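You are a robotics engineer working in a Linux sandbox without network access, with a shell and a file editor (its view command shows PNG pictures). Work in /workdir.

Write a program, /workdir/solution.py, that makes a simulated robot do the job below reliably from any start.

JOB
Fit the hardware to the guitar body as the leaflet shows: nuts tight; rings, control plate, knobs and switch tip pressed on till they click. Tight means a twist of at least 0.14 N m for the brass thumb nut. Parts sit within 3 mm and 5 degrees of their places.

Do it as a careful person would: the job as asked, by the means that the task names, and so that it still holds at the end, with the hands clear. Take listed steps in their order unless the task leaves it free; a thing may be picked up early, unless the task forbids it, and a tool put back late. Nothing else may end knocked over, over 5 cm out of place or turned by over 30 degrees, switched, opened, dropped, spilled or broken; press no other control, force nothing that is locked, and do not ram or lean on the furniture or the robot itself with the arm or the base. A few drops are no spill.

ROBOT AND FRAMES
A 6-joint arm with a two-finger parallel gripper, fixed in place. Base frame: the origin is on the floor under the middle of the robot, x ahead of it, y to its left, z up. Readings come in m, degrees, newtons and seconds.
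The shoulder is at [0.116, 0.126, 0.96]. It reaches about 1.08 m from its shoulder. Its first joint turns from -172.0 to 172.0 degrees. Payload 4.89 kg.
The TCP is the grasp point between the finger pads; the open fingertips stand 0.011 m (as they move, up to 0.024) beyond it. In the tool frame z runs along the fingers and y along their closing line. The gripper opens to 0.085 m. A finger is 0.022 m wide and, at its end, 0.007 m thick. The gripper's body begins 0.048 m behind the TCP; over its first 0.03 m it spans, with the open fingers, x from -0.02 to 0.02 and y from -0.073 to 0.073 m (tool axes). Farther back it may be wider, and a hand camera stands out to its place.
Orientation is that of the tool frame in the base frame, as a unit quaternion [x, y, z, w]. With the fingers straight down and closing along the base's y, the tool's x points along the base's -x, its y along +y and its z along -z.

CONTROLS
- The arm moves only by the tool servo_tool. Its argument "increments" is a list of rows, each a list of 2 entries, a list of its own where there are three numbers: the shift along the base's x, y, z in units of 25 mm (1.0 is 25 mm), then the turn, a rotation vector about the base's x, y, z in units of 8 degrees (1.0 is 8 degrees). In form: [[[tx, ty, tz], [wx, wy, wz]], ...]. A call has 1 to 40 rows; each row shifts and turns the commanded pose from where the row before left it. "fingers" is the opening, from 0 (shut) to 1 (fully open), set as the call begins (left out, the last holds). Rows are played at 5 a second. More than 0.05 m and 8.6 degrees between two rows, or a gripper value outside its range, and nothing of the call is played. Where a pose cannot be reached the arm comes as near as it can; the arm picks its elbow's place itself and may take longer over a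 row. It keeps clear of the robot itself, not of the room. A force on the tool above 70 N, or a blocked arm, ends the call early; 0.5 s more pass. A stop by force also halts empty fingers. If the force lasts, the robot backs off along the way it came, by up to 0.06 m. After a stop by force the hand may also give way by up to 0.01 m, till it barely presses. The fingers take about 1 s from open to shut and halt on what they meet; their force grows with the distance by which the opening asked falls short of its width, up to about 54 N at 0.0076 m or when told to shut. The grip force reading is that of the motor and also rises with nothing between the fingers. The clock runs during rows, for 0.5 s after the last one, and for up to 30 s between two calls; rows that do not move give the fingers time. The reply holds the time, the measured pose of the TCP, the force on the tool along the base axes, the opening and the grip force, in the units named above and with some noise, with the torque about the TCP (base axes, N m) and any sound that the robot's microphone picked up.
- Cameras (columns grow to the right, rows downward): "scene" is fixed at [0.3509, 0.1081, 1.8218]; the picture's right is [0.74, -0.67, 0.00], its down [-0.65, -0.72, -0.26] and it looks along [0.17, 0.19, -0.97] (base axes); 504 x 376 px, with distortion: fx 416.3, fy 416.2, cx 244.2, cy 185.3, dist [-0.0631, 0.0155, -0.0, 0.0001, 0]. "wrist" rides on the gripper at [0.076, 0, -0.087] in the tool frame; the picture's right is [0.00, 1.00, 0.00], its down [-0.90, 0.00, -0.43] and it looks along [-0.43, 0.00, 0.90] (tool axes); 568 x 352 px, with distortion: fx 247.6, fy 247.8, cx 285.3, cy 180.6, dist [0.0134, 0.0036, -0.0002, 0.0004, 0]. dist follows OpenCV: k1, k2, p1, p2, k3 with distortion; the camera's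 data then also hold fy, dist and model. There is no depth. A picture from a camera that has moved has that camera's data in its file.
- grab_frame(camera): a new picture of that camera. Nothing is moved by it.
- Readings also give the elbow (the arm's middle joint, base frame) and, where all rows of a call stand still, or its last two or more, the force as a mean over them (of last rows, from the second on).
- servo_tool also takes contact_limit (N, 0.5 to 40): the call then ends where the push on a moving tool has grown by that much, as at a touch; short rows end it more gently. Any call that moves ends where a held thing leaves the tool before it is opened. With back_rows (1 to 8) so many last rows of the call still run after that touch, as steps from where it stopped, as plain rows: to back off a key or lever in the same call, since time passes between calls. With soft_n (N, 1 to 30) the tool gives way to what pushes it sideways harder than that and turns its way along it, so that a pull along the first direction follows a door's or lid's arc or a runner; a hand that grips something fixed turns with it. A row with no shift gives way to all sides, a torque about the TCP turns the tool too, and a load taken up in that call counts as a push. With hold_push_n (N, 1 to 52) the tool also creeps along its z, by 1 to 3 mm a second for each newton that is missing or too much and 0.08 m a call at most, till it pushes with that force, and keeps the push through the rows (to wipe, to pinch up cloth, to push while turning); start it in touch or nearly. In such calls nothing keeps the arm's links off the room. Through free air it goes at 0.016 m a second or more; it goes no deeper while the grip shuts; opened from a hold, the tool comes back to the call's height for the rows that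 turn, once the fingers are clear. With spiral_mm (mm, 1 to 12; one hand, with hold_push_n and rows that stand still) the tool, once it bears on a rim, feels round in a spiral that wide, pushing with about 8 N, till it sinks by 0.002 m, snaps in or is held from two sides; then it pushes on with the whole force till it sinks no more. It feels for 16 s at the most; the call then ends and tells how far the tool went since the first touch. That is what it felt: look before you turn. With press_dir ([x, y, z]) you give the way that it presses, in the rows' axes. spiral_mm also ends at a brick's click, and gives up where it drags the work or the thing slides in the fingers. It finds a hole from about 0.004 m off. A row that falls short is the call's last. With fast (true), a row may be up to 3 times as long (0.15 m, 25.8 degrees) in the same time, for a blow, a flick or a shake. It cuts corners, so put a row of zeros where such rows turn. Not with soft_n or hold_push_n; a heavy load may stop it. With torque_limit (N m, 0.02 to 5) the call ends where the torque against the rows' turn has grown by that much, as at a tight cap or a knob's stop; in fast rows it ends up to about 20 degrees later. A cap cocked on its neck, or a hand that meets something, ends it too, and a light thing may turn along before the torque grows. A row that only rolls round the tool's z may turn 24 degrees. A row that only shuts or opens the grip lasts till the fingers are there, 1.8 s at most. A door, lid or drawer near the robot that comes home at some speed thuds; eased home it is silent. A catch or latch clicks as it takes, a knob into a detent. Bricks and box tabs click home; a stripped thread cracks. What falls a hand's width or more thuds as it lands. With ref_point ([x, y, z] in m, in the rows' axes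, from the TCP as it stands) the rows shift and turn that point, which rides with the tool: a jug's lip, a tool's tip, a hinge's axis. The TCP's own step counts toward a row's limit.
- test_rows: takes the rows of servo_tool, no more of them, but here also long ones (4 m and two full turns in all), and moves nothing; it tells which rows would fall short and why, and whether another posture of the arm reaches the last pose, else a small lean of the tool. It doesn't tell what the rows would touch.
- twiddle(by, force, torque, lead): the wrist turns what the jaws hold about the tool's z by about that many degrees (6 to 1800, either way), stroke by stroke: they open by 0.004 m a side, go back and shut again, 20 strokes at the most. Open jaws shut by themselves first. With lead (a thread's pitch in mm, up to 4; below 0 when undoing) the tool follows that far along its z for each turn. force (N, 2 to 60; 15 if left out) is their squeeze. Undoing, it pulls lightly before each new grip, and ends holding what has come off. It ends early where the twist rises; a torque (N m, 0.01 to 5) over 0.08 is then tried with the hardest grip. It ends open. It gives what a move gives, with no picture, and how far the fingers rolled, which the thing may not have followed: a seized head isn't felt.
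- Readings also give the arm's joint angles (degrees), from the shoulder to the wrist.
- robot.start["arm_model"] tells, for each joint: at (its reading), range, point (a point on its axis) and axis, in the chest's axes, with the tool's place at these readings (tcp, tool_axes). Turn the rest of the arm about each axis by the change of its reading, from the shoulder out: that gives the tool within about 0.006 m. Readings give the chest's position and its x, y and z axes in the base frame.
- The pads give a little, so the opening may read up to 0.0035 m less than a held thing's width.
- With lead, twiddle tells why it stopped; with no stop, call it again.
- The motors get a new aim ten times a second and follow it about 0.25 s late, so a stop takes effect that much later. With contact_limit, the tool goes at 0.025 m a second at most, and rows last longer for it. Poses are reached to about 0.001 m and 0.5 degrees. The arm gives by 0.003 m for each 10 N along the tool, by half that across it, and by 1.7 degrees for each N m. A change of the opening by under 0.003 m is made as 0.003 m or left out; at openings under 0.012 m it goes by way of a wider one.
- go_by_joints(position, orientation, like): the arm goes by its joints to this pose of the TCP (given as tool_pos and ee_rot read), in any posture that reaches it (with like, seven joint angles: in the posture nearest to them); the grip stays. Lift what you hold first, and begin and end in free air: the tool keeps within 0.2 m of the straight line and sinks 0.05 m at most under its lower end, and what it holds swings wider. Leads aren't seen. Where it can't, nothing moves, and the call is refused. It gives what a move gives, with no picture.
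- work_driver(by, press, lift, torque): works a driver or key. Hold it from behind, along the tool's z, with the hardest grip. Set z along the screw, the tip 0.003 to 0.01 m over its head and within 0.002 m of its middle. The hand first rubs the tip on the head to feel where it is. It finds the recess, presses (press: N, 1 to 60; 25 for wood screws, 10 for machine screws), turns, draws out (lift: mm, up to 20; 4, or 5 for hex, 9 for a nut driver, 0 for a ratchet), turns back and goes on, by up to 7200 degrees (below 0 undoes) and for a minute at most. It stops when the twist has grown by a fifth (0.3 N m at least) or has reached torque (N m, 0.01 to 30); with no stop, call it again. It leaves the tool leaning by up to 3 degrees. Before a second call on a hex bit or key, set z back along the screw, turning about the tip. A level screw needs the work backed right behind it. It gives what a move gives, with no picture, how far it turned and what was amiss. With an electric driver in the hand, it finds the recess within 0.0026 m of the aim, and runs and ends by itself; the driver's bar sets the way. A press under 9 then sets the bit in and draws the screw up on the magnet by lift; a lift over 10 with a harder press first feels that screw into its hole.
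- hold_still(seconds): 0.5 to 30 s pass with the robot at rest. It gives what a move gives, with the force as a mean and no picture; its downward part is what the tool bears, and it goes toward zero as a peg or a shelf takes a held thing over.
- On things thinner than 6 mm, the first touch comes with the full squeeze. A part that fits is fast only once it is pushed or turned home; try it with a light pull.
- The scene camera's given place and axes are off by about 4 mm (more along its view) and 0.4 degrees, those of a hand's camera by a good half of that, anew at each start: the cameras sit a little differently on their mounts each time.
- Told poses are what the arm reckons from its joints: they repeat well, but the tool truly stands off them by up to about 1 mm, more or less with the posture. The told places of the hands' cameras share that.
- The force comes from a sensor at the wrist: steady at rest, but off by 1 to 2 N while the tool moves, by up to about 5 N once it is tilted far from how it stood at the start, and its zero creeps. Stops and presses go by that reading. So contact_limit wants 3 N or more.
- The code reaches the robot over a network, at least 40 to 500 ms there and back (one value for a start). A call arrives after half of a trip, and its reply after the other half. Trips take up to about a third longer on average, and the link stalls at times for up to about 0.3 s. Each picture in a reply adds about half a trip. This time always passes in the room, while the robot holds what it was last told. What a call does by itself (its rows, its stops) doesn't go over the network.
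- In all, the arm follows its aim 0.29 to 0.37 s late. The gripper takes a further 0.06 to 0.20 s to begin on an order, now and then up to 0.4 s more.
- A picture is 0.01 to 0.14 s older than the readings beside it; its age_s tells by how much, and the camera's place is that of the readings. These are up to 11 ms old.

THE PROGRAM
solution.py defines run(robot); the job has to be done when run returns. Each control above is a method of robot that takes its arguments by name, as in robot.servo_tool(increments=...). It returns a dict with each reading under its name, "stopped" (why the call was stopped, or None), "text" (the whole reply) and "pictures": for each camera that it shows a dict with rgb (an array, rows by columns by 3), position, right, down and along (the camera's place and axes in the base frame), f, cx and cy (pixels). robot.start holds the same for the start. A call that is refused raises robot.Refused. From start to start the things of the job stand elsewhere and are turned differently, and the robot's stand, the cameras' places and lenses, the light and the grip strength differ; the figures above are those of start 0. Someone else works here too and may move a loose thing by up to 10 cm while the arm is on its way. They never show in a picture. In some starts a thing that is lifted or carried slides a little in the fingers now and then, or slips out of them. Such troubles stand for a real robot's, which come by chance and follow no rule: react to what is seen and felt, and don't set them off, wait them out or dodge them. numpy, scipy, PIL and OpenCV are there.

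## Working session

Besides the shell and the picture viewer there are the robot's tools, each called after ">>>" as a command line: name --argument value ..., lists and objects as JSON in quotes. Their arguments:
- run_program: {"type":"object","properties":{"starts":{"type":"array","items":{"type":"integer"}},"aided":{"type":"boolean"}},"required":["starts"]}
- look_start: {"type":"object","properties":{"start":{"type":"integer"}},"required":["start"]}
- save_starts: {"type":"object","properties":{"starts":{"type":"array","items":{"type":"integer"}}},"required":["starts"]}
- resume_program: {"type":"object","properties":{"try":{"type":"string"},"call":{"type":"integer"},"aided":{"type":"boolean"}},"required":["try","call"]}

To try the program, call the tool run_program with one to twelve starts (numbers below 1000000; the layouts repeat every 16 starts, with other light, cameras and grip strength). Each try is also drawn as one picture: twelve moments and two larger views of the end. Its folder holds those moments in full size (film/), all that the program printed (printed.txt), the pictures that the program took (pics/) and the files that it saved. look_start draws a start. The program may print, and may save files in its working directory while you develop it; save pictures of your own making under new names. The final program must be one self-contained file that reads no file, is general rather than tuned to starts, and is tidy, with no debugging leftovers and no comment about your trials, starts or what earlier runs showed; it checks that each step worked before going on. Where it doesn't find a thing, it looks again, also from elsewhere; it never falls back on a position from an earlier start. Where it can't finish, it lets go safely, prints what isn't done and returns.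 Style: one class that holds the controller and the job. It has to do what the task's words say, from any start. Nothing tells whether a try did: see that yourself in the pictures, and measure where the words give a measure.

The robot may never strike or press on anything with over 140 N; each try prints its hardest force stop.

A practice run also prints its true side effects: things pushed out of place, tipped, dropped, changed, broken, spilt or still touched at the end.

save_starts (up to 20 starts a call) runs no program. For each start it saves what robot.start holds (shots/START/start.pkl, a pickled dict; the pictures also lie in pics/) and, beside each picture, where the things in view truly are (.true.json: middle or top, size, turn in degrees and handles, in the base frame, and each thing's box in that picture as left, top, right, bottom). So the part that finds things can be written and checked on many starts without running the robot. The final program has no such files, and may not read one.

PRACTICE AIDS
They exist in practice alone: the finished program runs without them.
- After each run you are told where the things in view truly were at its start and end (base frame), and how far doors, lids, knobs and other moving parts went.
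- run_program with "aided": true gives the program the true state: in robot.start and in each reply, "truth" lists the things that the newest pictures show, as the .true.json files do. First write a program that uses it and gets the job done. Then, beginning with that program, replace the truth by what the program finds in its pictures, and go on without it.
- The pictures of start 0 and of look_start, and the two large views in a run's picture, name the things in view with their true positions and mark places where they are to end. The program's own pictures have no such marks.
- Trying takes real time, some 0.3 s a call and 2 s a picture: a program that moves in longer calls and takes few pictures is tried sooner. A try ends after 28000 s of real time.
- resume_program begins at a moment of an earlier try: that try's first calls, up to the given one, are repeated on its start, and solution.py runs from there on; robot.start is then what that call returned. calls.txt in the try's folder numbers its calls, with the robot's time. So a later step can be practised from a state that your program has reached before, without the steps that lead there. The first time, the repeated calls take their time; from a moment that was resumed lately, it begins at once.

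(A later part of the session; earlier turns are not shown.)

```bash
cd /workdir && cat src/d_find.py
```

```text
    # ---- finding the guitar, the leaflet and the mats

    def spot_guitar(self, view, middle, half, cell):
        """The likeliest (score, pose) of the guitar in one view, within a square of the table."""
        maps = chart([view], shift(*middle[:2], self.table + GUITAR_HEIGHT), (half, half), cell)
        if view.table is None:
            points = apply(maps.frame, maps.points[::2, ::2].reshape(-1, 3))
            tones = tone(sample(view.image, project(view, points[in_sight(view, points, [])])))
            wood = tones[tones[:, 1] > np.median(tones[:, 1])]
            view.table = np.median(wood[wood[:, 2] > np.median(wood[:, 2])], 0)
        others = [(self.held.shape, self.tool @ inverse(self.grasp))] if self.held else []
        trials = [fit(GUITAR, T, [view], (10, 10, 0.1, 0.01, 0.01, 5), (5, 4, 3, 2, 1.5), others)
                  for T in search(maps, GUITAR, np.eye(4), {0.0: 1.0}, range(0, 360, 4), 3)]
        return max([(score(GUITAR, T, [view], others), T) for T in trials] + [(0.0, None)], key=lambda trial: trial[0])

    def overlook(self, point):
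        """A picture of the table around a point, from high above."""
        return self.aim(np.r_[point[:2], self.table + 0.06], 0.38, -Z)

    def find_guitar(self):
        """Find the guitar in the scene, or else by sweeping the table with the hand's camera."""
        self.go(self.raised(self.tool, self.table + 0.3))
        _, guess = self.spot_guitar(make_view(self.robot.start["pictures"]["scene"]), 0.6 * X, 0.7, 6 * MM)
        for point in ([] if guess is None else [guess[:3, 3]]) + list(0.65 * heading(np.array([0, 35, -35, 70, -70]))):
            for _ in range(2):
                value, guess = self.spot_guitar(self.overlook(point), point, 0.4, 4 * MM)
                if value > 0.3:
                    self.guitar = guess
                    self.stand_leaflet(guess @ shift(0, 0.16, -GUITAR_HEIGHT) @ LEAFLET_LEAN)
                    return
                if value < 0.12:
                    break
                point = guess[:3, 3]
        raise RuntimeError("the guitar body was not found")

    def feel_top(self):
        """The height of the guitar's top, as the shut fingertips feel it."""
        touch = self.guitar @ shift(-0.02, -0.06, finger_reach(0.0)) @ turn(Y, 180)
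        poses = np.array([touch @ turn(Z, spin) for spin in ANY_TURN])
        touch = poses[np.argmin(abs(self.posture(poses).roll - self.posture(self.tool).roll))]
        self.travel(shift(z=8 * MM) @ touch, 0.0)
        self.set_fingers(0.0)
        missed = self.lower(shift(z=-6 * MM) @ touch, MM, 3)
        self.play([self.STILL] * 3)
        height = self.tool[2, 3] - finger_reach(0.0)
        self.go(self.raised(self.tool, height + 0.05), step=0.01)
        if missed or abs(height - self.guitar[2, 3]) > 5 * MM:
            raise RuntimeError("the guitar's top is not where it seemed")
        return height

    def calibrate(self):
        """Fit the guitar and the camera's true place on the hand together, from all round."""
        views = [self.aim(self.on_guitar(x, y), span, self.slanted(bearing, slant)) for x, y, span, bearing, slant in (
            (-0.02, -0.01, 0.27, 90, 18), (-0.085, -0.03, 0.18, -40, 18), (-0.04, -0.03, 0.19, 30, 42),
            (0.02, -0.01, 0.19, 140, 38), (-0.04, -0.03, 0.18, 220, 18))]
        self.guitar = fit(GUITAR, self.guitar, views, (10, 10, 8, 0.3, 0.3, 3), (8, 6, 4, 3, 2, 1.5, 1.2, 1.2),
                          mount=self.mount)
        self.table = self.guitar[2, 3] - GUITAR_HEIGHT
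        felt = shift(z=self.feel_top() - self.guitar[2, 3]) @ self.guitar
        self.guitar = fit(GUITAR, felt, views, (3, 3, 0.01, 0.1, 0.1, 1), (3, 2, 1.5, 1.2, 1.2), mount=self.mount)
        self.table = self.guitar[2, 3] - GUITAR_HEIGHT
        grid = np.array(list(product(np.arange(-0.5, 0.5, 0.01), np.arange(-0.18, 0.17, 0.01), [-GUITAR_HEIGHT])))
        bare = (GUITAR.outline(grid) > 0.02) & ((abs(abs(grid[:, 0]) - MAT_OFFSET) > 0.11) | (abs(grid[:, 1]) > 0.16))
        points = apply(self.guitar, grid[bare])
        self.tone = np.median(np.vstack([
            tone(sample(view.image, project(view, points)))[in_sight(view, points, [(GUITAR, self.guitar)])]
            for view in views]), 0)
        for view in views:
            view.table = self.tone
        if score(GUITAR, self.guitar, views) < 0.45:
            raise RuntimeError("the guitar body does not fit its pictures")
        return views

    def stand_leaflet(self, T):
        self.leaflet = [(LEAFLET, T), (LEAFLET_FOOT, T @ inverse(LEAFLET_LEAN))]

    def find_fixture(self, shape, rest, views, x, y, cell):
        """Find a mat or the leaflet near its usual place beside the guitar."""
        things = [(GUITAR, self.guitar)]
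        maps = chart(views, self.guitar @ shift(x, y, -GUITAR_HEIGHT), (0.33, 0.33), cell, things)
        near = np.float32(length(maps.points) < 0.15)
        trials = [fit(shape, T, views, (5, 5, 0.1, 0.03, 0.03, 2), (4, 3, 2, 1.5), things)
                  for T in search(maps, shape, rest, {0.0: near}, range(-44, 45, 2), 3)]
        if not trials:
            raise RuntimeError("the leaflet or a mat was not found")
        return max(trials, key=lambda T: score(shape, T, views, things))

    def sight_mats(self, views):
        """Correct the places of the mats, which slide easily, and of the parts on them."""
        others = [thing for thing in self.things() if thing[0] is not MAT]
        for k, (_, before) in enumerate(self.mats):
            if sum(len(outline_in(view, MAT, before, others)[0]) for view in views) < 40:
                continue
            trials = []
            for step in (0 * X, *(far * MM * side for far in (9, 20) for side in heading(np.arange(8) * 45))):
                T = fit(MAT, shift(*step) @ before, views, (3, 3, 0.01, 0.01, 0.01, 1.5), (6, 4, 3, 2, 1.5), others)
                trials.append((edge_match(MAT, T, views, others) - 5 * length(T[:3, 3] - before[:3, 3]), T))
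                if trials[0][0] > 0.4:
                    break
            self.mats[k] = MAT, best_of(trials)[1]
            for part in self.parts:
                if part.pose is not None and (abs(apply(inverse(before), part.seen)[:2]) < MAT.high[:2]).all():
                    part.pose = self.mats[k][1] @ inverse(before) @ part.pose

    def survey(self):
        """Map the table: the guitar, the leaflet, the two mats and every part that shows."""
        self.find_guitar()
        views = self.calibrate()
        sides = {x: [self.aim(self.on_guitar(x, y, -0.03), 0.25, -Z) for y in (-0.12, 0, 0.12)]
                 for x in (-MAT_OFFSET, MAT_OFFSET)}
        self.stand_leaflet(self.find_fixture(LEAFLET, LEAFLET_LEAN, sum(sides.values(), views), 0, 0.2, 6 * MM))
        self.mats = [(MAT, self.find_fixture(MAT, np.eye(4), sides[x], x, 0, 3 * MM)) for x in sides]
        for x, parts in zip(sides, (self.parts[4:], self.parts[:4])):
            self.spot(parts, sides[x], self.on_guitar(1.1 * x, 0.03), (0.2, 0.27))
            for part in parts:
                if part.pose is None:
                    part.seen = self.on_guitar(1.2 * x, 0.08)
        for part in self.parts:
            if part.pose is None:
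                self.hunt(part, 0)
        return True

    # ---- finding the parts

    def settle(self, shape, guess, views, floor=None):
        """The (score, pose) of a part near a guess: level on a floor of this height, or else propped up."""
        centre = apply(guess, shape.centre)
        things = [(other, T) for other, T in self.things()
                  if distance(other, apply(inverse(T), centre[None]))[0] < shape.radius + 0.04]
        if floor is None:
            T = fit(shape, guess, views, (4, 4, 3, 10, 10, 6), (5, 4, 3, 2, 1.5, 1.2), things)
        else:
            T = levelled(shape, guess)
            T[2, 3] += self.table + floor - apply(T, shape.skin)[:, 2].min()
            T = fit(shape, T, views, (4, 4, 0.15, 0.05, 0.05, 6), (4, 3, 2, 1.5, 1.2), things)
        points, k = apply(T, shape.skin), np.argmax(shape.ups @ T[2, :3])
        gaps = self.gaps(points, things)
        amiss, doubt = abs(gaps.min()), shape.doubts[k] + np.mean(gaps < -2 * MM)
        if floor is None:
            amiss = max(amiss, self.gaps(points, things, -1.0).min())
            doubt += 0.04 + 0.005 * max(angle(shape.ups[k], T[2, :3]) - 45, 0) + 0.1 * is_level(shape, T)
        return score(shape, T, views, things, 0.3) - doubt - 60 * max(amiss - 1.5 * MM, 0), T

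    def lie(self, shape, guess, views):
        """The best (score, pose) of a part near a guess, on any floor or with one end up on an edge."""
        level, centre = levelled(shape, guess), apply(guess, shape.centre)
        points = apply(level, shape.skin)
        lowest = points[:, 2].min() - self.table
        floors = sorted(FLOORS, key=lambda floor: abs(floor - lowest))
        floors = floors[:1] + [floor for floor in floors[1:] if abs(floor - lowest) < 0.015]
        trials = [self.settle(shape, guess, views, floor) for floor in floors]
        sides = heading(np.arange(4) * 90 + yaw_of(level @ turn(Z, 90 * (abs(level[2, 0]) > 0.7))))
        for floor, side in product(floors, sides):
            slope = np.degrees(np.arctan2(0.01, 0.8 * np.ptp(points @ side)))
            T = turn(np.cross(side, Z), min(slope, 25), centre) @ level
            T[2, 3] += self.table + floor - apply(T, shape.skin)[:, 2].min()
            tilted = apply(T, shape.skin)
            gaps = self.gaps(tilted, self.things())
            if gaps.min() > -7 * MM and (gaps < tilted[:, 2] - self.table - floor - 2 * MM).any():
                trials.append(self.settle(shape, T, views))
        return best_of(trials)

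    def polish(self, shape, trial, views):
        """Try a part's other ways round, and shifts and tilts of it, for as long as one of them fits better."""
        for _ in range(3):
            value, T = trial
            points, centre = apply(T, shape.skin), apply(T, shape.centre)
            top, lowest = np.r_[centre[:2], points[:, 2].max()], points[:, 2].min() - self.table
            floor = min(FLOORS, key=lambda height: abs(height - lowest)) if is_level(shape, T) else None
            guesses = [T @ turn(axis, 180, shape.centre) for axis in (X, Y, Z)[:1 if shape.is_round else 3]]
            guesses += [T @ shift(y=y * MM) for y in (-10, 10) if not shape.is_round]
            trials = [self.settle(shape, guess, views, floor) for guess in guesses]
            trials += [self.settle(shape, turn(axis, 8, top) @ T, views) for axis in heading(np.arange(6) * 60)]
            if floor is None:
                trials += [self.settle(shape, shift(*step) @ T, views) for step in 3 * MM * heading(np.arange(3) * 120)]
                trials += [self.settle(shape, T, views, floor) for floor in FLOORS if abs(floor - lowest) < 8 * MM]
            if best_of(trials)[0] < value + 0.015:
                break
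            trial = best_of(trials)
        return trial

    def candidates(self, shape, maps, views, count):
        """The (score, pose) of places on a chart where a part may lie, the best first."""
        grid, floors, found = apply(maps.frame, maps.points[::2, ::2]), {}, []
        for height in FLOORS:
            above, under = (self.gaps(grid + (height + z) * Z, self.things()) for z in (7 * MM, 0))
            floors[height] = cv2.resize(np.float32((above > 2 * MM) & (under < 7 * MM)), maps.points.shape[1::-1])
        for up in shape.rests:
            if sum(value > 0.45 for value, _ in found) >= count:
                break
            is_even = abs(up[2]) > 0.99
            spins = np.arange(0, 180 if is_even and len(shape.spins) == 2 else 360, min(15, 0.17 / shape.radius))
            guesses = search(maps, shape, resting(shape, up), floors, [0] if shape.is_round and is_even else spins, 2 + count)
            trials = [self.settle(shape, T, views, apply(T, shape.skin)[:, 2].min() - self.table) for T in guesses]
            found += [self.lie(shape, T, views) for _, T in ranked(trials)[:1 + count]]
        return ranked(found)

    def chart_around(self, views, middle, half, cell):
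        """A chart of a rectangle of the table that is square to the guitar."""
        frame = pose(self.guitar[:3, :3], [*middle[:2], self.table])
        return chart(views, frame, half, cell, self.leaflet[:1] + [(GUITAR, self.guitar)])

    def spot(self, parts, views, middle, half, least=0.15):
        """Look for these parts within a rectangle of the table; the clearest finds are taken first."""
        maps = self.chart_around(views, middle, half, 1.5 * MM)
        names = [part.name for part in parts]
        finds = [(value, T, name) for name in dict.fromkeys(names)
                 for value, T in self.candidates(SHAPES[name], maps, views, names.count(name))]
        for value, T, name in ranked(finds):
            centre = apply(T, SHAPES[name].centre)
            for part in [part for part in parts if part.name == name and part.pose is None][:1]:
                is_new = value > 0.4 or all(length(centre - place) > 0.012 for place in part.mistaken)
                if value > least and is_new and self.gaps(centre[None], self.things())[0] > 2 * MM:
                    part.pose, part.seen = T, centre

    def hunt(self, part, round_number):
        """Look for a missing part: around where it was last seen, then all over the table."""
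        places = [self.on_guitar(x, y) for x in (-0.36, -0.12, 0.12, 0.36) for y in (-0.11, 0.1)]
        places = [part.seen, *sorted(places, key=lambda place: length(place - part.seen))]
        for place in places + [self.on_guitar(x, y) for x in (-0.55, 0.55) for y in (-0.08, 0.12) if round_number]:
            point = np.r_[place[:2], self.table + 0.045]
            point -= self.guitar[:3, 1] * max(0.0, apply(inverse(self.guitar), point)[1] - 0.14)
            views = [self.aim(point, 0.21, self.slanted(bearing + 60 * round_number, 20)) for bearing in (30, 150)]
            self.spot([part], views, place, (0.17, 0.17), least=0.2)
            if part.pose is not None:
                return

    def sight_neighbours(self, views, centre):
        """Correct the places of the loose parts around a point, which may have been knocked or moved."""
        for part in self.loose():
            if part.pose is not None and length(part.seen - centre) < part.shape.radius + 0.05:
                before, part.pose = part.pose, None
                value, T = self.lie(part.shape, before, views)
                if value > 0.4:
                    part.pose, part.seen = T, apply(T, part.shape.centre)
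                    continue
                self.spot([part], views, part.seen, (part.shape.radius + 0.02,) * 2, max(value, 0.2) + 0.1)
                if part.pose is None:
                    part.pose = before

    def look_closely(self, part, bearing):
        """Find a part again near where it is thought to lie: (score, pose, views). Of one on its side both ends are seen."""
        shape, guess, centre = part.shape, part.pose, apply(part.pose, part.shape.centre)
        rays = [self.slanted(bearing, 15), self.slanted(bearing + 70, 40)]
        if abs(guess[2, 2]) < 0.85:
            rays = [unit(unit(guess[:3, 2] * [1, 1, 0]) * side - Z) for side in (-1, 1)] + rays[:1]
        views = [self.aim(centre, 0.165, ray, but=part) for ray in rays]
        part.pose = None
        self.sight_mats(views)
        self.sight_neighbours(views, centre)
        maps = self.chart_around(views, centre, (shape.radius + 0.03,) * 2, MM)
        trials = [self.polish(shape, trial, views) for trial in self.candidates(shape, maps, views, 1)[:2]]
        value, T = self.lie(shape, guess, views)
        return *best_of([*trials, (value * (1.6 if part.staged else 1.0), T)]), views

    def locate(self, part):
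        """Find a loose part exactly; returns the views that show it."""
        hunts, doubted = 0, None
        for round_number in range(8):
            if part.pose is None and hunts < 3:
                self.hunt(part, hunts)
                hunts += 1
            if part.pose is None:
                continue
            guess, centre = part.pose, apply(part.pose, part.shape.centre)
            value, T, views = self.look_closely(part, 60 + 50 * round_number)
            if value < 0.17:
                part.staged = False
                part.mistaken += [centre] * (round_number > 0)
                continue
            part.pose, part.seen = T, apply(T, part.shape.centre)
            as_thought = length(part.seen - centre) < 0.02 and abs(T[:3, 2] @ guess[:3, 2]) > 0.8
            if as_thought and (value > 0.35 or doubted is not None and length(part.seen - doubted) < 2.5 * MM):
                return views
            doubted, part.staged = part.seen, part.staged and as_thought
        raise RuntimeError(f"the {part.name} was not found")
```

```bash
cd /workdir && cat src/d_grasp.py
```

```text
    # ---- planning a grasp

    def plan(self, part, targets, costs, sunk=0.0, steepest=90):
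        """The cheapest way to take a part and bring it to one of the target poses, or None.

        All targets have the same side up, and lie `sunk` below the surface around them.
        A hand that leans by more than `steepest` degrees at the target is a last resort.
        """
        shape, others = part.shape, self.things(but=part)
        if part.name not in self.grasps:
            self.grasps[part.name] = grasp_table(shape)
        grasps = self.grasps[part.name]

        def burden(T, depth):
            up, slopes = T[2, :3], T[2, :3] @ grasps.poses[:, :3, :3]
            clear = (grasps.poses[:, :3, 3] @ up + finger_reach(grasps.widths) * slopes[:, 2] - 0.012 * abs(slopes[:, 0])
                     - (grasps.widths / 2 + 11 * MM) * abs(slopes[:, 1]) - (shape.skin @ up).min() - depth)
            tilt = angle(slopes, -Z)
            return np.where((tilt < 78) & (clear > 0.7 * MM), 0.3 * tilt, np.inf), 3 * MM / np.maximum(clear, MM)

        start = part.pose
        if shape.is_round:
            start = start @ turn(Z, np.degrees(np.arctan2(start[2, 1], start[2, 0])))
        starts = np.array([start @ turn(Z, spin) for spin in (shape.spins if shape.is_round else (0,))])
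        skews = np.array([0] if shape.is_round else [0, -8, 8, -16, 16])
        taking, putting = np.array([burden(T, 0.0) for T in starts]).min(0), burden(targets[0], sunk)
        steep = angle(grasps.poses[:, :3, 2], -targets[0, 2, :3]) > steepest
        own = grasps.costs + taking[1] + putting[1] + 30 * steep
        bounds, best = own + taking[0] + putting[0] + costs.min(), Record(cost=np.inf)
        while bounds.min() < best.cost - 1:
            k = np.argmin(bounds)
            G, width = grasps.poses[k], grasps.widths[k]
            leans = np.array([turn(X, skew, (finger_reach(width) - 4 * MM) * Z) for skew in skews])
            takes = (starts[:, None] @ G @ leans).reshape(-1, 4, 4)
            first, room = None, distance(shape, apply(G, hand_skin(round(width / MM) + 2)[0])).min() - 0.3 * MM
            for spare, risk in ((12 * MM, 0), (6 * MM, 6)) if room > 0 else ():
                take, first, room = self.easiest(takes, np.tile(1.5 * abs(skews), len(starts)) + risk,
                                                 width + spare, others + [(shape, part.pose)])
                if first is not None:
                    break
            if first is not None:
                put, second, room = self.easiest(targets @ G, costs, width + 6 * MM, others)
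                if own[k] + take + put < best.cost:
                    depth = grasps.depths[k] - abs(np.radians(skews[first % len(skews)])) * width / 2
                    best = Record(cost=own[k] + take + put, grasp=G, width=width, opening=width + spare,
                                  take=takes[first], target=targets[second], shallow=depth < 2.5 * MM, steep=steep[k])
            near = length(grasps.poses[:, :3, 3] - G[:3, 3]) < (-room + 0.1 * MM if room <= 0 else 0.02)
            bounds[near & (grasps.families == grasps.families[k])] = np.inf
        return best if best.cost < np.inf else None

    def free_places(self, part, rest):
        """Poses with their costs in which a part can be set down in the clear, for a better grasp."""
        cell, things, poses, costs = 4 * MM, self.things(but=part), [], []
        x, y = np.meshgrid(np.arange(-0.44, 0.44, cell), np.arange(-0.17, 0.14, cell))
        for height in FLOORS[:3]:
            points = apply(self.guitar, np.stack([x, y, 0 * x + height - GUITAR_HEIGHT], -1))
            clear = self.gaps(points + 5 * MM * Z, things) > 4 * MM
            firm = clear & (self.gaps(points, things) < MM)
            firm, clear = (cv2.distanceTransform(np.pad(np.uint8(mask), 1), cv2.DIST_L2, 5)[1:-1, 1:-1] * cell
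                           for mask in (firm, clear))
            reach = length(points[..., :2] - self.arm.base[:2])
            burden = (20 * length(points - part.pose[:3, 3]) + 300 * np.maximum(abs(reach - 0.65) - 0.15, 0)
                      + 5 * (height == GUITAR_HEIGHT) + 100 * np.maximum(part.shape.radius + 0.03 - clear, 0))
            for spin in ANY_TURN:
                footprint = np.zeros((41, 41), np.uint8)
                columns, rows = np.int32(np.round(apply(turn(Z, spin) @ rest, part.shape.skin)[:, :2] / cell)).T + 20
                footprint[rows, columns] = 1
                fits = cv2.erode(np.uint8((firm > 5 * MM) & (clear > 0.02)), footprint, borderValue=0) > 0
                places, cost = points[fits], burden[fits]
                for _ in range(10 if height == GUITAR_HEIGHT else 3):
                    if np.isfinite(cost).any():
                        k = np.argmin(cost)
                        poses.append(shift(*places[k]) @ turn(Z, yaw_of(self.guitar) + spin) @ rest)
                        outward = unit(places[k] - self.arm.base)[:2] @ poses[-1][:2, 2]
                        costs.append(cost[k] + 12 * (1 + outward) * part.shape.is_round)
                        cost[length(places - places[k]) < 0.04] = np.inf
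        return np.array(poses), np.array(costs)

    def plan_regrasp(self, part):
        """A way to set a part down nearer and more upright than it lies, or None."""
        upright, leaning, on_end, on_side = stages(part.shape)
        lesser = (on_end, leaning, on_side) if part.leaned else (leaning, on_end, on_side)
        for rests in (upright, *lesser) if part.pose[2, 2] < 0.7 else (upright,):
            plans = []
            for rest in rests:
                targets, costs = self.free_places(part, rest)
                sunk = -apply(rest, part.shape.skin)[:, 2].min()
                plans.append(self.plan(part, targets, costs, sunk) if len(targets) else None)
            if any(plans):
                return min(filter(None, plans), key=lambda plan: plan.cost)
        return None

    # ---- taking and setting down

    def pick(self, part, plan, views):
        """Take a part as planned, after a last look at it."""
        shape, take = part.shape, plan.take
        self.travel(self.raised(take, take[2, 3] + 0.035), plan.opening)
        view, others = self.look(), self.things(but=part)
        T = fit(shape, part.pose, [view], (1.5, 1.5, 0.1, 0.05, 0.05, 2), (3, 2, 1.5, 1.2), others)
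        if edge_match(shape, T, [view], others) < 0.4 * edge_match(shape, part.pose, views, others):
            raise RuntimeError(f"the {part.name} is no longer where it was")
        offset = apply(T, shape.centre) - apply(part.pose, shape.centre)
        take = (shift(*offset) if shape.is_round else T @ inverse(part.pose)) @ take
        part.pose = T
        self.home_in(shift(z=0.03) @ take, 0.6 * MM, 3 * MM)
        if not self.lower(shift(z=2 * MM) @ take, 5 * MM, 8):
            self.snags.append(take)
            raise RuntimeError(f"the fingers met something beside the {part.name}")
        grip = take
        if plan.shallow:
            swing = finger_reach(plan.width) - finger_reach(plan.opening)
            self.lower(shift(z=-2 * MM - swing) @ take, 0.5 * MM, 4)
            self.ease()
            grip = shift(z=swing + 0.4 * MM) @ self.tool
        self.home_in(grip, MM, 0.35 * MM, 3 * MM * Z)
        self.set_fingers(max(plan.width - self.SQUEEZE, 0.0))
        if not -3.6 * MM < self.opening - plan.width < 2 * MM:
            self.snags.append(take)
            raise RuntimeError(f"the fingers did not close on the {part.name}")
        off = inverse(take) @ self.tool
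        self.grasp = plan.grasp @ shift(off[0, 3], 0, off[2, 3]) @ turn(Y, rotation_between(np.eye(4), off)[1])
        self.held, self.width, self.sag = part, self.opening, 8 * MM
        self.go(self.raised(self.tool, self.tool[2, 3] + 0.02), step=8 * MM)

    def sight_load(self, view):
        """Correct how the held part sits in the fingers; tells whether it was made out there.

        One picture can't tell a shift across the fingers from a slide down them, so a large shift counts as a slide.
        """
        shape, side = self.held.shape, self.tool[:3, 1]
        start, pads = self.tool @ inverse(self.grasp), apply(self.tool, (finger_reach(self.width) - 4 * MM) * Z)
        down = unit(side * side[2] - Z)
        axes, trials = np.stack([np.cross(side, down), side, down], 1), []
        for slide, swing in ((0, 0), (2.5, 0), (5, 0), (8, 0), (11, 0), (0, -8), (0, 8), (0, -18), (0, 18)):
            guess = shift(*down * slide * MM) @ turn(side, swing, pads) @ start
            freedom = (0.2, 0.7, 2, 0.3, 0.7, 0.3) if slide else (0.8, 0.7, 0.3, 0.3, 3 if swing else 0.7, 0.3)
            T = fit(shape, guess, [view], freedom, (4, 3, 2, 1.5, 1.2), axes=axes)
            across = (apply(T, shape.centre) - apply(guess, shape.centre)) @ axes[:, 0]
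            trust = np.exp(-(across / (3.2 * MM)) ** 2) * (0.75 if swing else 0.82 if slide else 1.0)
            trials.append((edge_match(shape, T, [view]) * trust, T))
        T = best_of(trials)[1]
        if edge_match(shape, T, [view]) < 0.29:
            self.sag = 0.04
            return False
        self.grasp = inverse(T) @ self.tool
        return True

    def release(self):
        """Let go of the held part where it is, and lift the hand clear; a finger that is under it is drawn aside first."""
        part, self.held = self.held, None
        part.pose = self.tool @ inverse(self.grasp)
        part.seen = apply(part.pose, part.shape.centre)
        closing = self.tool[:3, 1]
        part.leaned = abs(closing[2]) > 0.6
        if part.leaned:
            self.set_fingers(self.width + 4 * MM)
            self.lower(shift(*unit(-closing[:2] * closing[2]) * 0.016, MM) @ self.tool, 2 * MM, 8)
            part.pose = align(part.pose[:3, 2], Z, part.seen) @ part.pose
        else:
            self.set_fingers(self.width + 6 * MM)
        self.go(self.raised(self.tool, self.tool[2, 3] + 0.035), step=0.01)

    def set_down(self, target):
        """Put the held part down on a free place."""
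        self.travel(self.raised(target @ self.grasp, self.cruising(target @ self.grasp)))
        self.sight_load(self.look())
        self.go(self.raised(shift(z=0.012) @ target @ self.grasp, self.tool[2, 3] - 4 * MM), step=0.01)
        if self.lower(shift(z=4 * MM) @ target @ self.grasp, 4 * MM, 4):
            self.lower(shift(z=-0.015) @ target @ self.grasp, MM, 3)
        self.ease()
        self.held.staged = True
        self.release()

    def shove(self, part):
        """Push a part that offers no grip out into the open; the plate is rolled back onto its underside."""
        points, centre, others = apply(part.pose, part.shape.skin), part.seen, self.things(but=part)
        low, high = points[:, 2].min(), points[:, 2].max()
        is_toppled = part.name == "control plate" and part.pose[2, 2] < 0.7
        poses, costs, strokes = [], [], []
        for bearing in np.arange(0, 360, 15) + yaw_of(part.pose @ turn(Z, 90)):
            ahead, side = heading(bearing), heading(bearing + 90)
            outline = points * [1, 1, 0] + (low + 0.012) * Z
            rooms = [self.gaps(outline + far * ahead, others).min() for far in (0.015, 0.036)]
            end = apply(inverse(self.guitar), centre + 0.036 * ahead)
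            cost = 2000 * (max(-rooms[0], 0) + max(0.012 - rooms[1], 0) + max(abs(end[1] + 0.01) - 0.14, 0))
            for aside, level in product(np.array([0, -18, 18, -51, 51]) * MM, (0.25, 0.5, 0.72)):
                height = low + level * (high - low)
                lane = points[(abs((points - centre) @ side - aside) < 0.012) & (points[:, 2] > height)]
                if len(lane) < 3:
                    continue
                tip = centre + aside * side + (((lane - centre) @ ahead).min() - 0.011) * ahead
                rolls_it = is_toppled and level > 0.7 and unit(part.pose[:2, 2]) @ ahead[:2] < -0.9
                for lean, spin in product((0, 20), (90, 270)):
                    tilt = turn(np.cross(unit((centre - self.arm.base) * [1, 1, 0]), Z), lean)
                    poses.append(shift(*tip[:2], height) @ tilt @ turn(Z, bearing + spin) @ turn(Y, 180)
                                 @ shift(z=-finger_reach(0.0)))
                    costs.append(cost + 150 * abs(aside) + 5 * level - 40 * rolls_it)
                    strokes.append(shift(*0.04 * ahead))
        poses, strokes, costs = np.array(poses), np.array(strokes), np.array(costs)
        costs += 100 * ~(self.posture(strokes @ poses).ok & (self.room(strokes @ poses, 0.0, others) > 0))
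        _, k, _ = self.easiest(poses, costs, 0.0, self.things())
        if k is None:
            raise RuntimeError(f"no way to get hold of the {part.name}")
        self.snags.append(poses[k])
        self.travel(self.raised(poses[k], high + 0.04), 0.0)
        if self.lower(poses[k], 5 * MM, 5):
            self.lower(strokes[k] @ poses[k], 5 * MM, 5)
            part.pose = shift(*(self.tool - poses[k])[:2, 3]) @ part.pose
        self.go(self.raised(shift(*-0.1 * strokes[k, :3, 3]) @ self.tool, high + 0.04), step=0.01)
```

```bash
cd /workdir && cat src/d_job.py; cat dev/x_debug.py dev/x_stress.py dev/stress.sh dev/drops.sh dev/brief.sh dev/ik.py
```

```text
    # ---- fitting the parts

    def shift_guitar(self, T):
        """Take the guitar, with what is fitted to it, to lie at T."""
        for slot in self.slots:
            if slot.part:
                slot.part.pose = T @ inverse(self.guitar) @ slot.part.pose
        self.guitar = T

    def place_of(self, slot, height):
        """The pose of a part at a height over its place; the controls follow the plate as it was fitted."""
        T = self.guitar @ shift(z=height) @ slot.pose
        plate = self.slots[PLATE]
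        if plate.done and slot.name in ("switch tip", "knob"):
            point = apply(plate.part.pose @ inverse(self.guitar @ shift(z=plate.seat) @ plate.pose), T[:3, 3])
            T[:2, 3] = point[:2]
        return T

    def has_guitar_moved(self):
        """Look for the guitar from above; if it lies where it did, the hand comes back to where it was."""
        point, here = self.guitar[:3, 3], self.tool
        value, T = self.spot_guitar(self.overlook(point), point, 0.35, 4 * MM)
        if value < 0.2:
            raise RuntimeError("the guitar body is no longer in sight")
        if length(apply(T, GUITAR.rim) - apply(self.guitar, GUITAR.rim)).max() < 5 * MM:
            self.travel(here)
            return False
        self.shift_guitar(T)
        return True

    def sight_guitar(self, view):
        """Correct the guitar's place, and that of the plate on it, from a view near by; tells whether it is there."""
        load = [(self.held.shape, self.tool @ inverse(self.grasp))] if self.held else []
        others = load + [thing for thing in self.things() if thing[0] is not GUITAR]
        T = fit(GUITAR, self.guitar, [view], (2, 2, 0.1, 0.02, 0.02, 0.7), (4, 3, 2, 1.5, 1.2), others)
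        if edge_match(GUITAR, T, [view], others) < 0.38:
            return not self.has_guitar_moved()
        self.shift_guitar(T)
        if self.slots[PLATE].done:
            plate = self.slots[PLATE].part
            plate.pose = fit(plate.shape, plate.pose, [view], (0.7, 0.7, 0.1, 0.02, 0.02, 0.5), (2, 1.5, 1.2),
                             load + self.things(but=plate))
        return True

    def take_bearings(self):
        """Look at the load and at the guitar under it; tells whether the guitar is where it was."""
        view = self.look()
        if not self.sight_load(view):
            raise RuntimeError(f"the {self.held.name} has shifted in the fingers")
        return self.sight_guitar(view)

    def insert(self, slot, spin):
        """Bring the held part over its place, line it up and lower it in."""
        def tool_at(height):
            return self.place_of(slot, height) @ spin @ self.grasp

        for _ in range(3):
            self.travel(tool_at(max(slot.entry + 0.011, 0.026)))
            if self.take_bearings():
                break
        self.sounds, bias = "", np.zeros(3)
        for _ in range(4):
            self.go(tool_at(slot.entry + 5 * MM), step=0.015)
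            if not self.take_bearings():
                raise RuntimeError("the guitar body has moved")
            if self.room(tool_at(slot.rest + 3 * MM)[None], self.width + 4 * MM, self.things())[0] < -MM:
                raise RuntimeError(f"the {slot.name} has shifted too far in the fingers")
            self.home_in(shift(*bias) @ tool_at(slot.entry + 2 * MM))
            came_down = self.feed(tool_at(slot.rest), max(1.5 * MM, 0.5 * (slot.entry - slot.rest)))
            lean = np.cross(rotation_between(tool_at(slot.rest), self.tool), Z)
            if came_down and length(lean) < 2:
                slot.part = self.held
                return self.release()
            if slot.entry == 0 and length(lean) > 1:
                bias += unit(lean) * MM
            self.go(shift(z=tool_at(slot.entry + 7 * MM)[2, 3] - self.tool[2, 3]) @ self.tool, step=5 * MM)
        raise RuntimeError(f"the {slot.name} does not go in")

    def feed(self, goal, within):
        """Lower the held part, feeling round if it lands on a rim; tells whether it came near enough to the goal."""
        self.play([self.STILL] * 3)
        self.tare = self.force
        self.lower(shift(z=goal[2, 3] - 2 * MM - self.tool[2, 3]) @ self.tool, MM, 6)
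        if self.tool[2, 3] - goal[2, 3] > 1.5 * MM:
            self.play([self.STILL] * 5, hold_push_n=12, spiral_mm=2, press_dir=[0, 0, -1])
        self.ease()
        off = self.tool[:3, 3] - goal[:3, 3]
        return off[2] < within and length(off[:2]) < 4.5 * MM

    def measure(self, slot, views, lowest, highest):
        """Whether the views show a slot's part in its place, between these heights; if so its pose is corrected."""
        part, others = slot.part, self.things(but=slot.part)
        height = np.clip(apply(inverse(self.guitar), part.pose[:3, 3])[2], lowest, highest)
        place = self.place_of(slot, height)
        T = fit(part.shape, place, views, (1.5, 1.5, 2, 1.5, 1.5, 2), (4, 3, 2, 1.5, 1.2), others)
        off = inverse(place) @ T
        skew = 0.0 if part.shape.is_round else yaw_of(off)
        if (score(part.shape, T, views, others) < 0.27 or length(off[:2, 3]) > 2.5 * MM or abs(skew) > 4
                or angle(off[:3, 2], Z) > 5 or not lowest - 2 * MM < height + off[2, 3] < highest + 2 * MM):
            return False
        part.pose = place @ shift(*off[:3, 3]) @ turn(Z, skew)
        return True

    def inspect(self, slot, lowest, highest):
        """Look whether a slot's part lies in its place, between these heights; in doubt from two more sides."""
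        centre = apply(self.place_of(slot, lowest), slot.part.shape.centre) + 6 * MM * Z
        for bearings, slant in (((45, 135), 35), ((0, 180), 20)):
            views = [self.aim(centre, 0.165, self.slanted(bearing, slant), but=slot.part) for bearing in bearings]
            if self.sight_guitar(views[-1]) and self.measure(slot, views, lowest, highest):
                return True
        return False

    def from_above(self, slot, height, opening):
        """Bring the fingertips, pointing straight down, to 8 mm over a height on a slot's part."""
        part = slot.part
        grip = shift(z=height + finger_reach(opening)) @ turn(Y, 180) @ turn(Z, 90)
        poses = np.array([part.pose @ turn(Z, spin) @ grip for spin in (ANY_TURN if part.shape.is_round else HALF_TURNS)])
        rolls = abs(self.posture(poses).roll - self.posture(self.tool).roll)
        _, k, _ = self.easiest(poses, 0.02 * rolls, opening, self.things(but=part))
        if k is None:
            raise RuntimeError(f"no room for the hand over the {slot.name}")
        self.travel(shift(z=part.shape.high[2] - height + 8 * MM) @ poses[k], opening)
        self.home_in(shift(z=part.shape.high[2] - height + 4 * MM) @ poses[k], 0.5 * MM)
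        self.set_fingers(opening)
        self.tare = self.force
        return poses[k]

    def press(self, slot):
        """Press a part home with the fingertips, harder and harder till it clicks."""
        touch = self.from_above(slot, *slot.press)
        home = touch[2, 3] + self.place_of(slot, slot.seat)[2, 3] - slot.part.pose[2, 3]
        self.lower(shift(z=home - 2 * MM - self.tool[2, 3]) @ self.tool, 2 * MM, 5)
        clicked, self.sounds = "snap" in self.sounds, ""
        for force in (25, 40, 52):
            self.play([self.STILL] * 10, hold_push_n=force)
            self.play([self.STILL] * 2)
            is_down = self.tool[2, 3] - home < 0.5 * MM
            if "snap" in self.sounds or clicked and is_down:
                break
        self.ease()
        self.go(self.raised(self.tool, self.tool[2, 3] + 0.03), step=0.01)
        if "snap" not in self.sounds and not is_down:
            raise RuntimeError(f"the {slot.name} did not click home")

    def tighten(self, slot):
        """Screw a nut down till it is tight."""
        opening = 2 * slot.part.shape.high[0] + 8 * MM
        grip = self.from_above(slot, 3.5 * MM, opening)
        if not self.lower(grip, 2 * MM, 6):
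            raise RuntimeError("the fingers met something beside the nut")
        self.home_in(grip, MM, 0.6 * MM, 3 * MM * Z)
        for _ in range(5):
            stop = self.read(self.robot.twiddle(by=1800, force=15, torque=self.NUT_TORQUE, lead=1.0))["stopped"]
            if stop:
                break
        self.set_fingers(opening)
        self.go(self.raised(self.tool, self.tool[2, 3] + 0.03), step=0.01)
        if "torque asked for" not in str(stop):
            raise RuntimeError("the nut did not come tight")
        if not self.inspect(slot, slot.seat, slot.seat):
            raise RuntimeError("the nut is not down on the tailpiece")

    def bring(self, slot):
        """One go at getting a part into its slot. It may only be set down for a better grasp,
        and one that fell from the fingers right over the slot may be in it already."""
        part = min((p for p in self.loose() if p.name == slot.name),
                   key=lambda p: -1.0 if p.pose is None else length(p.pose[:2, 3] - self.arm.base[:2]) - p.staged)
        place = self.place_of(slot, slot.rest)
        if part.pose is None and length(part.seen[:2] - place[:2, 3]) < 0.02:
            slot.part, part.pose = part, place
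            return
        views = self.locate(part)
        targets = np.array([place @ turn(Z, spin) for spin in part.shape.spins])
        plan = direct = self.plan(part, targets, np.zeros(len(targets)), -slot.rest, 27 if part.shape.is_round else 40)
        if direct is None or (direct.steep or direct.shallow) and not (part.staged and part.pose[2, 2] > 0.9):
            plan = self.plan_regrasp(part) or direct
        if plan is None or part.misses > 2:
            part.staged, part.misses = False, 0
            return self.shove(part)
        part.misses += 1
        self.pick(part, plan, views)
        part.staged, part.misses = False, 0
        if plan is direct:
            self.insert(slot, inverse(place) @ plan.target)
        else:
            self.set_down(plan.target)

    def fill(self, slot):
        """One go at a slot, from wherever it has got to; tells whether it is done."""
        if not slot.part:
            self.bring(slot)
        if not slot.part:
            return False
        if not self.inspect(slot, slot.seat, max(slot.rest, (slot.rest + slot.entry) / 2 * (slot.press is not None))):
            slot.part = None
            raise RuntimeError(f"the {slot.name} is not in its place")
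        if slot.press is not None:
            self.press(slot)
        elif slot.name == "nut":
            self.tighten(slot)
        slot.part.pose[2, 3] = self.place_of(slot, slot.seat)[2, 3]
        slot.done = True
        return True

    def review(self):
        """Look the finished work over; a part that does not show in its place counts as not done."""
        views = [self.aim(self.on_guitar(x, y, 0.01), 0.19, self.slanted(bearing, 30))
                 for x, y in ((0.02, 0), (-0.08, -0.04)) for bearing in (45, 135)]
        self.sight_guitar(views[-1])
        for slot in self.slots:
            slot.done = self.measure(slot, views, slot.seat, slot.seat) or self.inspect(slot, slot.seat, slot.seat)
        return True

    # ---- the job

    def recover(self):
        """After a step that failed: empty the hand safely and lift it clear."""
        part = self.held
        if self.has_lost_load():
            part.seen = apply(self.tool @ inverse(self.grasp), part.shape.centre)
            part.pose, part.staged, self.held = None, False, None
        if not self.held:
            self.set_fingers(self.opening + 8 * MM)
            return self.go(self.raised(self.tool, self.tool[2, 3] + 0.03), step=0.01)
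        self.go(self.raised(self.tool, self.tool[2, 3] + 0.02), step=8 * MM)
        part.pose = self.tool @ inverse(self.grasp)
        for up in sorted((Z, X, -X, Y, -Y, -Z), key=lambda up: -up @ (part.pose[2, :3] + 0.8 * Z)):
            targets, costs = self.free_places(part, resting(part.shape, up))
            k = self.easiest(targets @ self.grasp, costs, self.width + 6 * MM, self.things())[1] if len(costs) else None
            if k is not None:
                return self.set_down(targets[k])
        self.lower(shift(z=self.table - self.tool[2, 3]) @ self.tool, 4 * MM, 4)
        self.release()

    def attempt(self, step, *arguments):
        """Run a step; returns what it tells, or None after trouble."""
        try:
            return bool(step(*arguments))
        except Exception as trouble:
            print(f"Trouble: {trouble}")
            return None

    def persist(self, goes, step, *arguments):
        """Repeat a step till it tells that it is done, making the hand safe after any trouble."""
        for _ in range(goes):
            outcome = self.attempt(step, *arguments)
            if outcome:
                return True
            if outcome is None and all(self.attempt(self.recover) is None for _ in range(3)):
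                break
        return False

    def do(self):
        """Fit the parts in their order, stopping at one that can't be fitted, and end with the hand clear."""
        if self.persist(2, self.survey) and all(self.persist(14, self.fill, slot) for slot in self.slots):
            self.persist(2, self.review)
        self.attempt(self.go, self.raised(self.tool, self.table + 0.25))
        missing = [slot.name for slot in self.slots if not slot.done]
        print(f"Not done: {', '.join(missing)}" if missing else "All the hardware is fitted.")


def run(robot):
    GuitarJob(robot).do()


# ================= development only =================
import time, pickle, traceback
def _r(v, k=1): return np.round(np.asarray(v, float), k).tolist()
def _rel(A, B):
    D = inverse(A) @ B
    return _r(np.r_[D[:3, 3] * 1000, Rotation.from_matrix(D[:3, :3]).as_rotvec(degrees=True)])
_LOG = open("log.txt", "w")
_SCORES = []; _EDGES = []
_score = score; _edge = edge_match
def score(*a):
    v = _score(*a); _SCORES.append(v); return v
def edge_match(*a):
    v = _edge(*a); _EDGES.append(v); return v
_RAW = [None]; _make_view = make_view
def make_view(p):
    _RAW[0] = np.ascontiguousarray(p["rgb"]); return _make_view(p)
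class Debug(GuitarJob):
    calls = 0; views = []; npic = 0
    def log(self, *a, loud=False):
        print("[%d t%.0f]" % (self.calls, self.reply["t"]), *a, file=_LOG, flush=True)
        if loud: print("[%d]" % self.calls, *a)
    def body(self, T): return _r(apply(inverse(self.guitar), T[:3, 3]) * 1000) if self.guitar is not None else _r(T[:3, 3], 3)
    def read(self, reply):
        r = super().read(reply)
        if reply is not self.robot.start: self.calls += 1
        extra = {k: v for k, v in reply.items() if k not in ('t','tool_pos','ee_rot','force','moment','grip_width','gripper_force','joint angles','elbow','chest position','chest axes','stopped','text','pictures','truth','mean force','stops so far','arm_model',"joints allow a turn about the tool's z of") and not k.startswith('stopped in')}
        if extra or reply.get("stopped") and "changed by as much" not in reply["stopped"]: self.log("   reply", str(reply.get("stopped"))[:110], extra, "tcp", self.body(self.tool) if hasattr(self, "guitar") else "", "w%.1f" % (self.opening * 1e3), "F", _r(self.force))
        return r
    def look(self):
        v = super().look(); self.calls += 1
        self.views.append(dict(call=self.calls, jpg=cv2.imencode(".jpg", _RAW[0], [cv2.IMWRITE_JPEG_QUALITY, 97, cv2.IMWRITE_JPEG_SAMPLING_FACTOR, cv2.IMWRITE_JPEG_SAMPLING_FACTOR_444])[1], cam=(v.told, v.focal, v.middle, v.lens), why=[f.name for f in traceback.extract_stack()[-5:-1]], pose=v.pose, tool=self.tool, opening=self.opening, tone=self.tone, things=self.named(), held=self.held and (self.held.name, self.tool @ inverse(self.grasp))))
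        return v
    def named(self):
        return [(p.name, p.pose) for p in self.parts if p.pose is not None and p is not self.held] + [("guitar", self.guitar)] + [("mat", T) for _, T in self.mats] + [("leaflet", T) for _, T in self.leaflet[:1]]
    def where(self, p): return None if p.pose is None else "%s %s t%d" % (p.name[:6], _r(apply(p.pose, p.shape.centre), 3), angle(p.pose[:3, 2], Z))
    def calibrate(self):
        v = super().calibrate(); self.log("calibrated", _r(self.guitar[:3, 3], 4), "%.1f" % yaw_of(self.guitar), "score %.2f" % _SCORES[-1], "mount", _rel(np.eye(4), self.mount.pose)); return v
    def feel_top(self):
        h = super().feel_top(); self.log('felt', '%.1f' % ((h - self.guitar[2, 3]) * 1e3), _r(self.guitar[2, 3], 4), _rel(np.eye(4), self.mount.pose)); return h
    def survey(self):
        super().survey(); self.log("survey missing", [p.name for p in self.parts if p.pose is None]); return True
    def look_closely(self, part, bearing):
        v, T, views = super().look_closely(part, bearing)
        self.log("   close", part.name, "%.2f" % v, None if T is None else "%s t%d" % (_r(apply(T, part.shape.centre), 3), angle(T[:3, 2], Z)), len(views)); return v, T, views
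    def candidates(self, shape, maps, views, count):
        c = super().candidates(shape, maps, views, count)
        if maps.cell > 0.0012: self.log("   cand", [n for n in SHAPES if SHAPES[n] is shape][0], ["%.2f %s t%d" % (v, _r(apply(T, shape.centre), 3), angle(T[:3, 2], Z)) for v, T in c[:count + 1]])
        return c
    def hunt(self, part, n):
        self.log("HUNT", part.name, n, loud=True); super().hunt(part, n)
    def pick(self, part, plan, views):
        self.log("pick", self.where(part), "c%.0f w%.0f+%.0f tilt %.0f/%.0f" % (plan.cost, plan.width * 1e3, (plan.opening - plan.width) * 1e3, angle(plan.take[:3, 2], -Z), angle((plan.target @ plan.grasp)[:3, 2], -Z)), "tip", _r(apply(plan.grasp, finger_reach(plan.width) * Z) * 1e3), "shallow" * int(plan.shallow))
        P, n = part.pose, len(_EDGES)
        try: super().pick(part, plan, views)
        finally: self.log("   picked w%.1f" % (self.opening * 1e3), "edges", _r(_EDGES[n:], 2), "moved", _rel(P, part.pose)[:3], "off", _rel(plan.grasp, self.grasp) if self.held else "")
    def shove(self, part):
        self.log("SHOVE", self.where(part), loud=True); super().shove(part)
    def sight_load(self, view):
        G, n = self.grasp, len(_EDGES); v = super().sight_load(view)
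        c = self.held.shape.centre
        self.log("   inhand", _r((apply(inverse(self.grasp), c) - apply(inverse(G), c)) * 1e3), _rel(np.eye(4), inverse(self.grasp) @ G)[3:], _r(_EDGES[n:n + 9], 2), "w%.1f" % (self.opening * 1e3), "" if v else "FAR %.2f" % max(_EDGES[n:])); return v
    def sight_guitar(self, view):
        g, n = self.guitar, len(_EDGES); ok = super().sight_guitar(view)
        self.log("   guitar", _rel(g, self.guitar), _r(_EDGES[n:], 2), loud=not ok or len(_EDGES) > n + 1); return ok
    def home_in(self, goal, *a):
        n = self.calls; super().home_in(goal, *a)
        if self.calls > n + 6 or length(self.force - self.tare) > 2.5: self.log("   home_in", self.calls - n, _r((self.tool[:3, 3] - goal[:3, 3]) * 1e3), "F", _r(self.force - self.tare))
    slot = SLOTS[0]
    def off(self):
        return _rel(self.guitar @ self.slot.pose, self.tool @ inverse(self.grasp))[:5] if self.held else self.body(self.tool)
    def lower(self, goal, step, limit):
        a = self.off(); ok = super().lower(goal, step, limit)
        self.log("   lower", a, "->", self.off(), "free" if ok else "touch", "F", _r(self.force - self.tare)); return ok
    def play(self, rows, **o):
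        ok = super().play(rows, **o)
        if "hold_push_n" in o: self.log("   push", o, self.off(), "F", _r(self.force - self.tare))
        return ok
    def set_down(self, target):
        self.log("set_down", self.body(target), _r(target[2, :3], 0)); super().set_down(target)
    def insert(self, slot, spin):
        self.log("insert", slot.name); super().insert(slot, spin)
    def measure(self, slot, views, lo, hi):
        ok = super().measure(slot, views, lo, hi)
        self.log("inspect", slot.name, ok, "%.2f" % _SCORES[-1], _rel(self.place_of(slot, 0), self.last_fit), loud=not ok); return ok
    def fill(self, slot):
        self.slot = slot; self.log("==== fill", slot.name); t0 = time.process_time()
        try: r = super().fill(slot)
        except RuntimeError as e: self.log("TROUBLE", e); raise
        self.log("done" if slot.done else "staged", self.sounds, "cpu %.0f" % (time.process_time() - t0)); return r
_fit = fit
def fit(*a, **k):
    Debug.last_fit = T = _fit(*a, **k); return T
def run(robot):
    job = Debug(robot)
    try: job.do()
    except Exception:
        job.log("\n".join(l[:150] for l in traceback.format_exc().splitlines() if "~~" not in l and "^^" not in l)[-700:], loud=True)
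    finally:
        pickle.dump(job.views, open("views.pkl", "wb")); job.log("end t%.0f cpu %.0f" % (job.reply["t"], time.process_time()), loud=True)


# ================= development only: forced drops =================
_RNG = np.random.default_rng(SEED)
class Stress(Debug):
    armed = None; dropped = {}
    def pick(self, part, plan, views):
        super().pick(part, plan, views)
        n = self.dropped.get(id(self.slot), 0)
        self.armed = _RNG.uniform(0, 1) if n < DROPS and (ONLY is None or part.name in ONLY) else None
    def move(self, *goals, step=0.04, **options):
        if self.held and self.armed is not None and not options:
            poses = self.way(self.tool, goals, step)
            rows = [self.row(b[:3, 3] - a[:3, 3], rotation_between(a, b)) for a, b in zip([self.tool] + poses, poses)] + [self.STILL]
            late = self.armed > 0.8
            if len(goals) > 1 and not late or len(goals) == 1 and late:
                moving = [k for k, r in enumerate(rows) if np.abs(r[0]).max() > 0.1 or np.abs(r[1]).max() > 0.2] or [0]
                k = moving[min(int(self.armed / 0.8 * len(moving)), len(moving) - 1)] if not late else 0
                self.armed = None; self.dropped[id(self.slot)] = self.dropped.get(id(self.slot), 0) + 1
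                if k: self.play(rows[:k])
                self.log("DROP", self.held.name, self.body(self.tool @ inverse(self.grasp)), "row", k, "of", len(rows))
                self.read(self.robot.servo_tool(increments=rows[k:k + 3], fingers=min((self.width + 7 * MM) / self.FULL_OPENING, 1)))
                self.play([self.STILL] * 4, fingers=max(self.width - self.SQUEEZE, 0) / self.FULL_OPENING)
                return False if self.reply["stopped"] else super().move(*goals[-2:], step=step)
        return super().move(*goals, step=step, **options)
    def tighten(self, slot):
        if not FAST: return super().tighten(slot)
    def do(self):
        self.persist(2, self.survey)
        for slot in self.slots:
            if not self.persist(9, self.fill, slot):
                self.log("GAVE UP", slot.name, loud=True)
                if slot.name == "control plate": break
        self.attempt(self.go, self.raised(self.tool, self.table + 0.25))
Debug.attempt = lambda self, step, *a: _quiet(self, step, *a)
def _quiet(self, step, *a):
    try: return bool(step(*a))
    except (RuntimeError, self.robot.Refused) as e:
        if step.__name__ != "fill": self.log("TROUBLE in", step.__name__, e, loud=True)
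_log = Debug.log
Debug.log = lambda self, *a, loud=False: _log(self, *a, loud=loud and not str(a[0]).startswith(("HUNT", "inspect")))
Debug = Stress
# stress.sh SEED DROPS ONLY(python) FAST
cd /workdir; echo "SEED, DROPS, ONLY, FAST = ${1:-0}, ${2:-1}, ${3:-None}, ${4:-True}" > /tmp/cfg.py; sed 's/default_rng(SEED)/default_rng([SEED, int(time.time())])/' dev/x_stress.py > /tmp/xs.py; bash dev/build.sh dev/x_debug.py /tmp/cfg.py /tmp/xs.py; python3 -c "import solution"
#!/bin/bash
# what followed each drop
for r in "$@"; do echo "--- $r"; grep -E "DROP|TROUBLE|HUNT|SHOVE|GAVE|   close|\] pick |\] done|FAR|Error|end t|force on|thud" runs/$r/log.txt | python3 -c "
import sys,re
on=False; out=''
for l in sys.stdin:
    m=re.match(r'\[(\d+) t\d+\]\s+(.*)',l) or ['','','CRASH']; c,t=m[1],m[2]
    if t.startswith('DROP') or (not on and re.match('TROUBLE|SHOVE|GAVE|HUNT|.*FAR|.*force on',t)):
        if out: print(out)
        on=True; out=c+' '+(re.sub(r'\.\d','',t.split(' row')[0])[:90])+':'; continue
    if not on: continue
    if t.startswith('close'): m=re.search(r'(\S+) (\[.*\] t\d+|None)',t); out+=' c%s(%s)'%(m[1][1:],m[2].split()[-1])
    elif t.startswith('pick'): out+=' P'+re.search(r'tilt (\S+)',t)[1]+'s'*('shallow' in t)
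    elif t.startswith('TROUBLE'): out+='' if 'slipped' in t else ' !%s[%s]'%(c,' '.join(t.split()[-3:]))
    elif t.startswith('done'): print(out,'OK'); out=''; on=False
    elif t.startswith('GAVE'): print(out,'GAVE UP',c); out=''; on=False
    else: out+=' '+('FORCE '+c if 'force on' in t else t.split()[0] if t.split()[0].isupper() else t[-20:])
print(out)
"; done
#!/bin/bash
# unusual lines of a run's log
for r in "$@"; do echo "--- $r"; grep -E "TROUBLE|HUNT|set_down|spiral|False|shallow|slipped|Error|end t|thud|crack|force" runs/$r/log.txt | grep -v "the tool went" | cut -c1-190; 
grep -E "   close " runs/$r/log.txt | awk '{for(i=1;i<=NF;i++) if ($i ~ /^-?[0-9]\.[0-9][0-9]$/ && $i<0.45) {print; break}}' | cut -c1-120; done
from solution import *
def joints(job,T):
    """the six joint readings of the usual posture"""
    arm=job.arm; p=job.posture(T); knuckle,wrist=p.joints[...,1,:],p.joints[...,2,:]; z=T[...,:3,2]
    side=np.cross(Z,p.ahead); r,h=dot(wrist-arm.base,p.ahead),wrist[...,2]-arm.base[2]; d=np.hypot(r,h)
    elbow=np.degrees(np.arccos(np.clip((d*d-arm.upper**2-arm.fore**2)/(2*arm.upper*arm.fore),-1,1)))
    sh=np.degrees(np.arctan2(r,h)-np.arctan2(arm.fore*np.sin(np.radians(elbow)),arm.upper+arm.fore*np.cos(np.radians(elbow))))
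    link=unit(knuckle-wrist); pitch=np.degrees(np.arctan2(link[...,2],dot(link,p.ahead)))
    return np.stack([np.degrees(np.arctan2(p.ahead[...,1],p.ahead[...,0])),sh,elbow,sh+elbow+pitch,angle(z,side),p.roll],-1)
```

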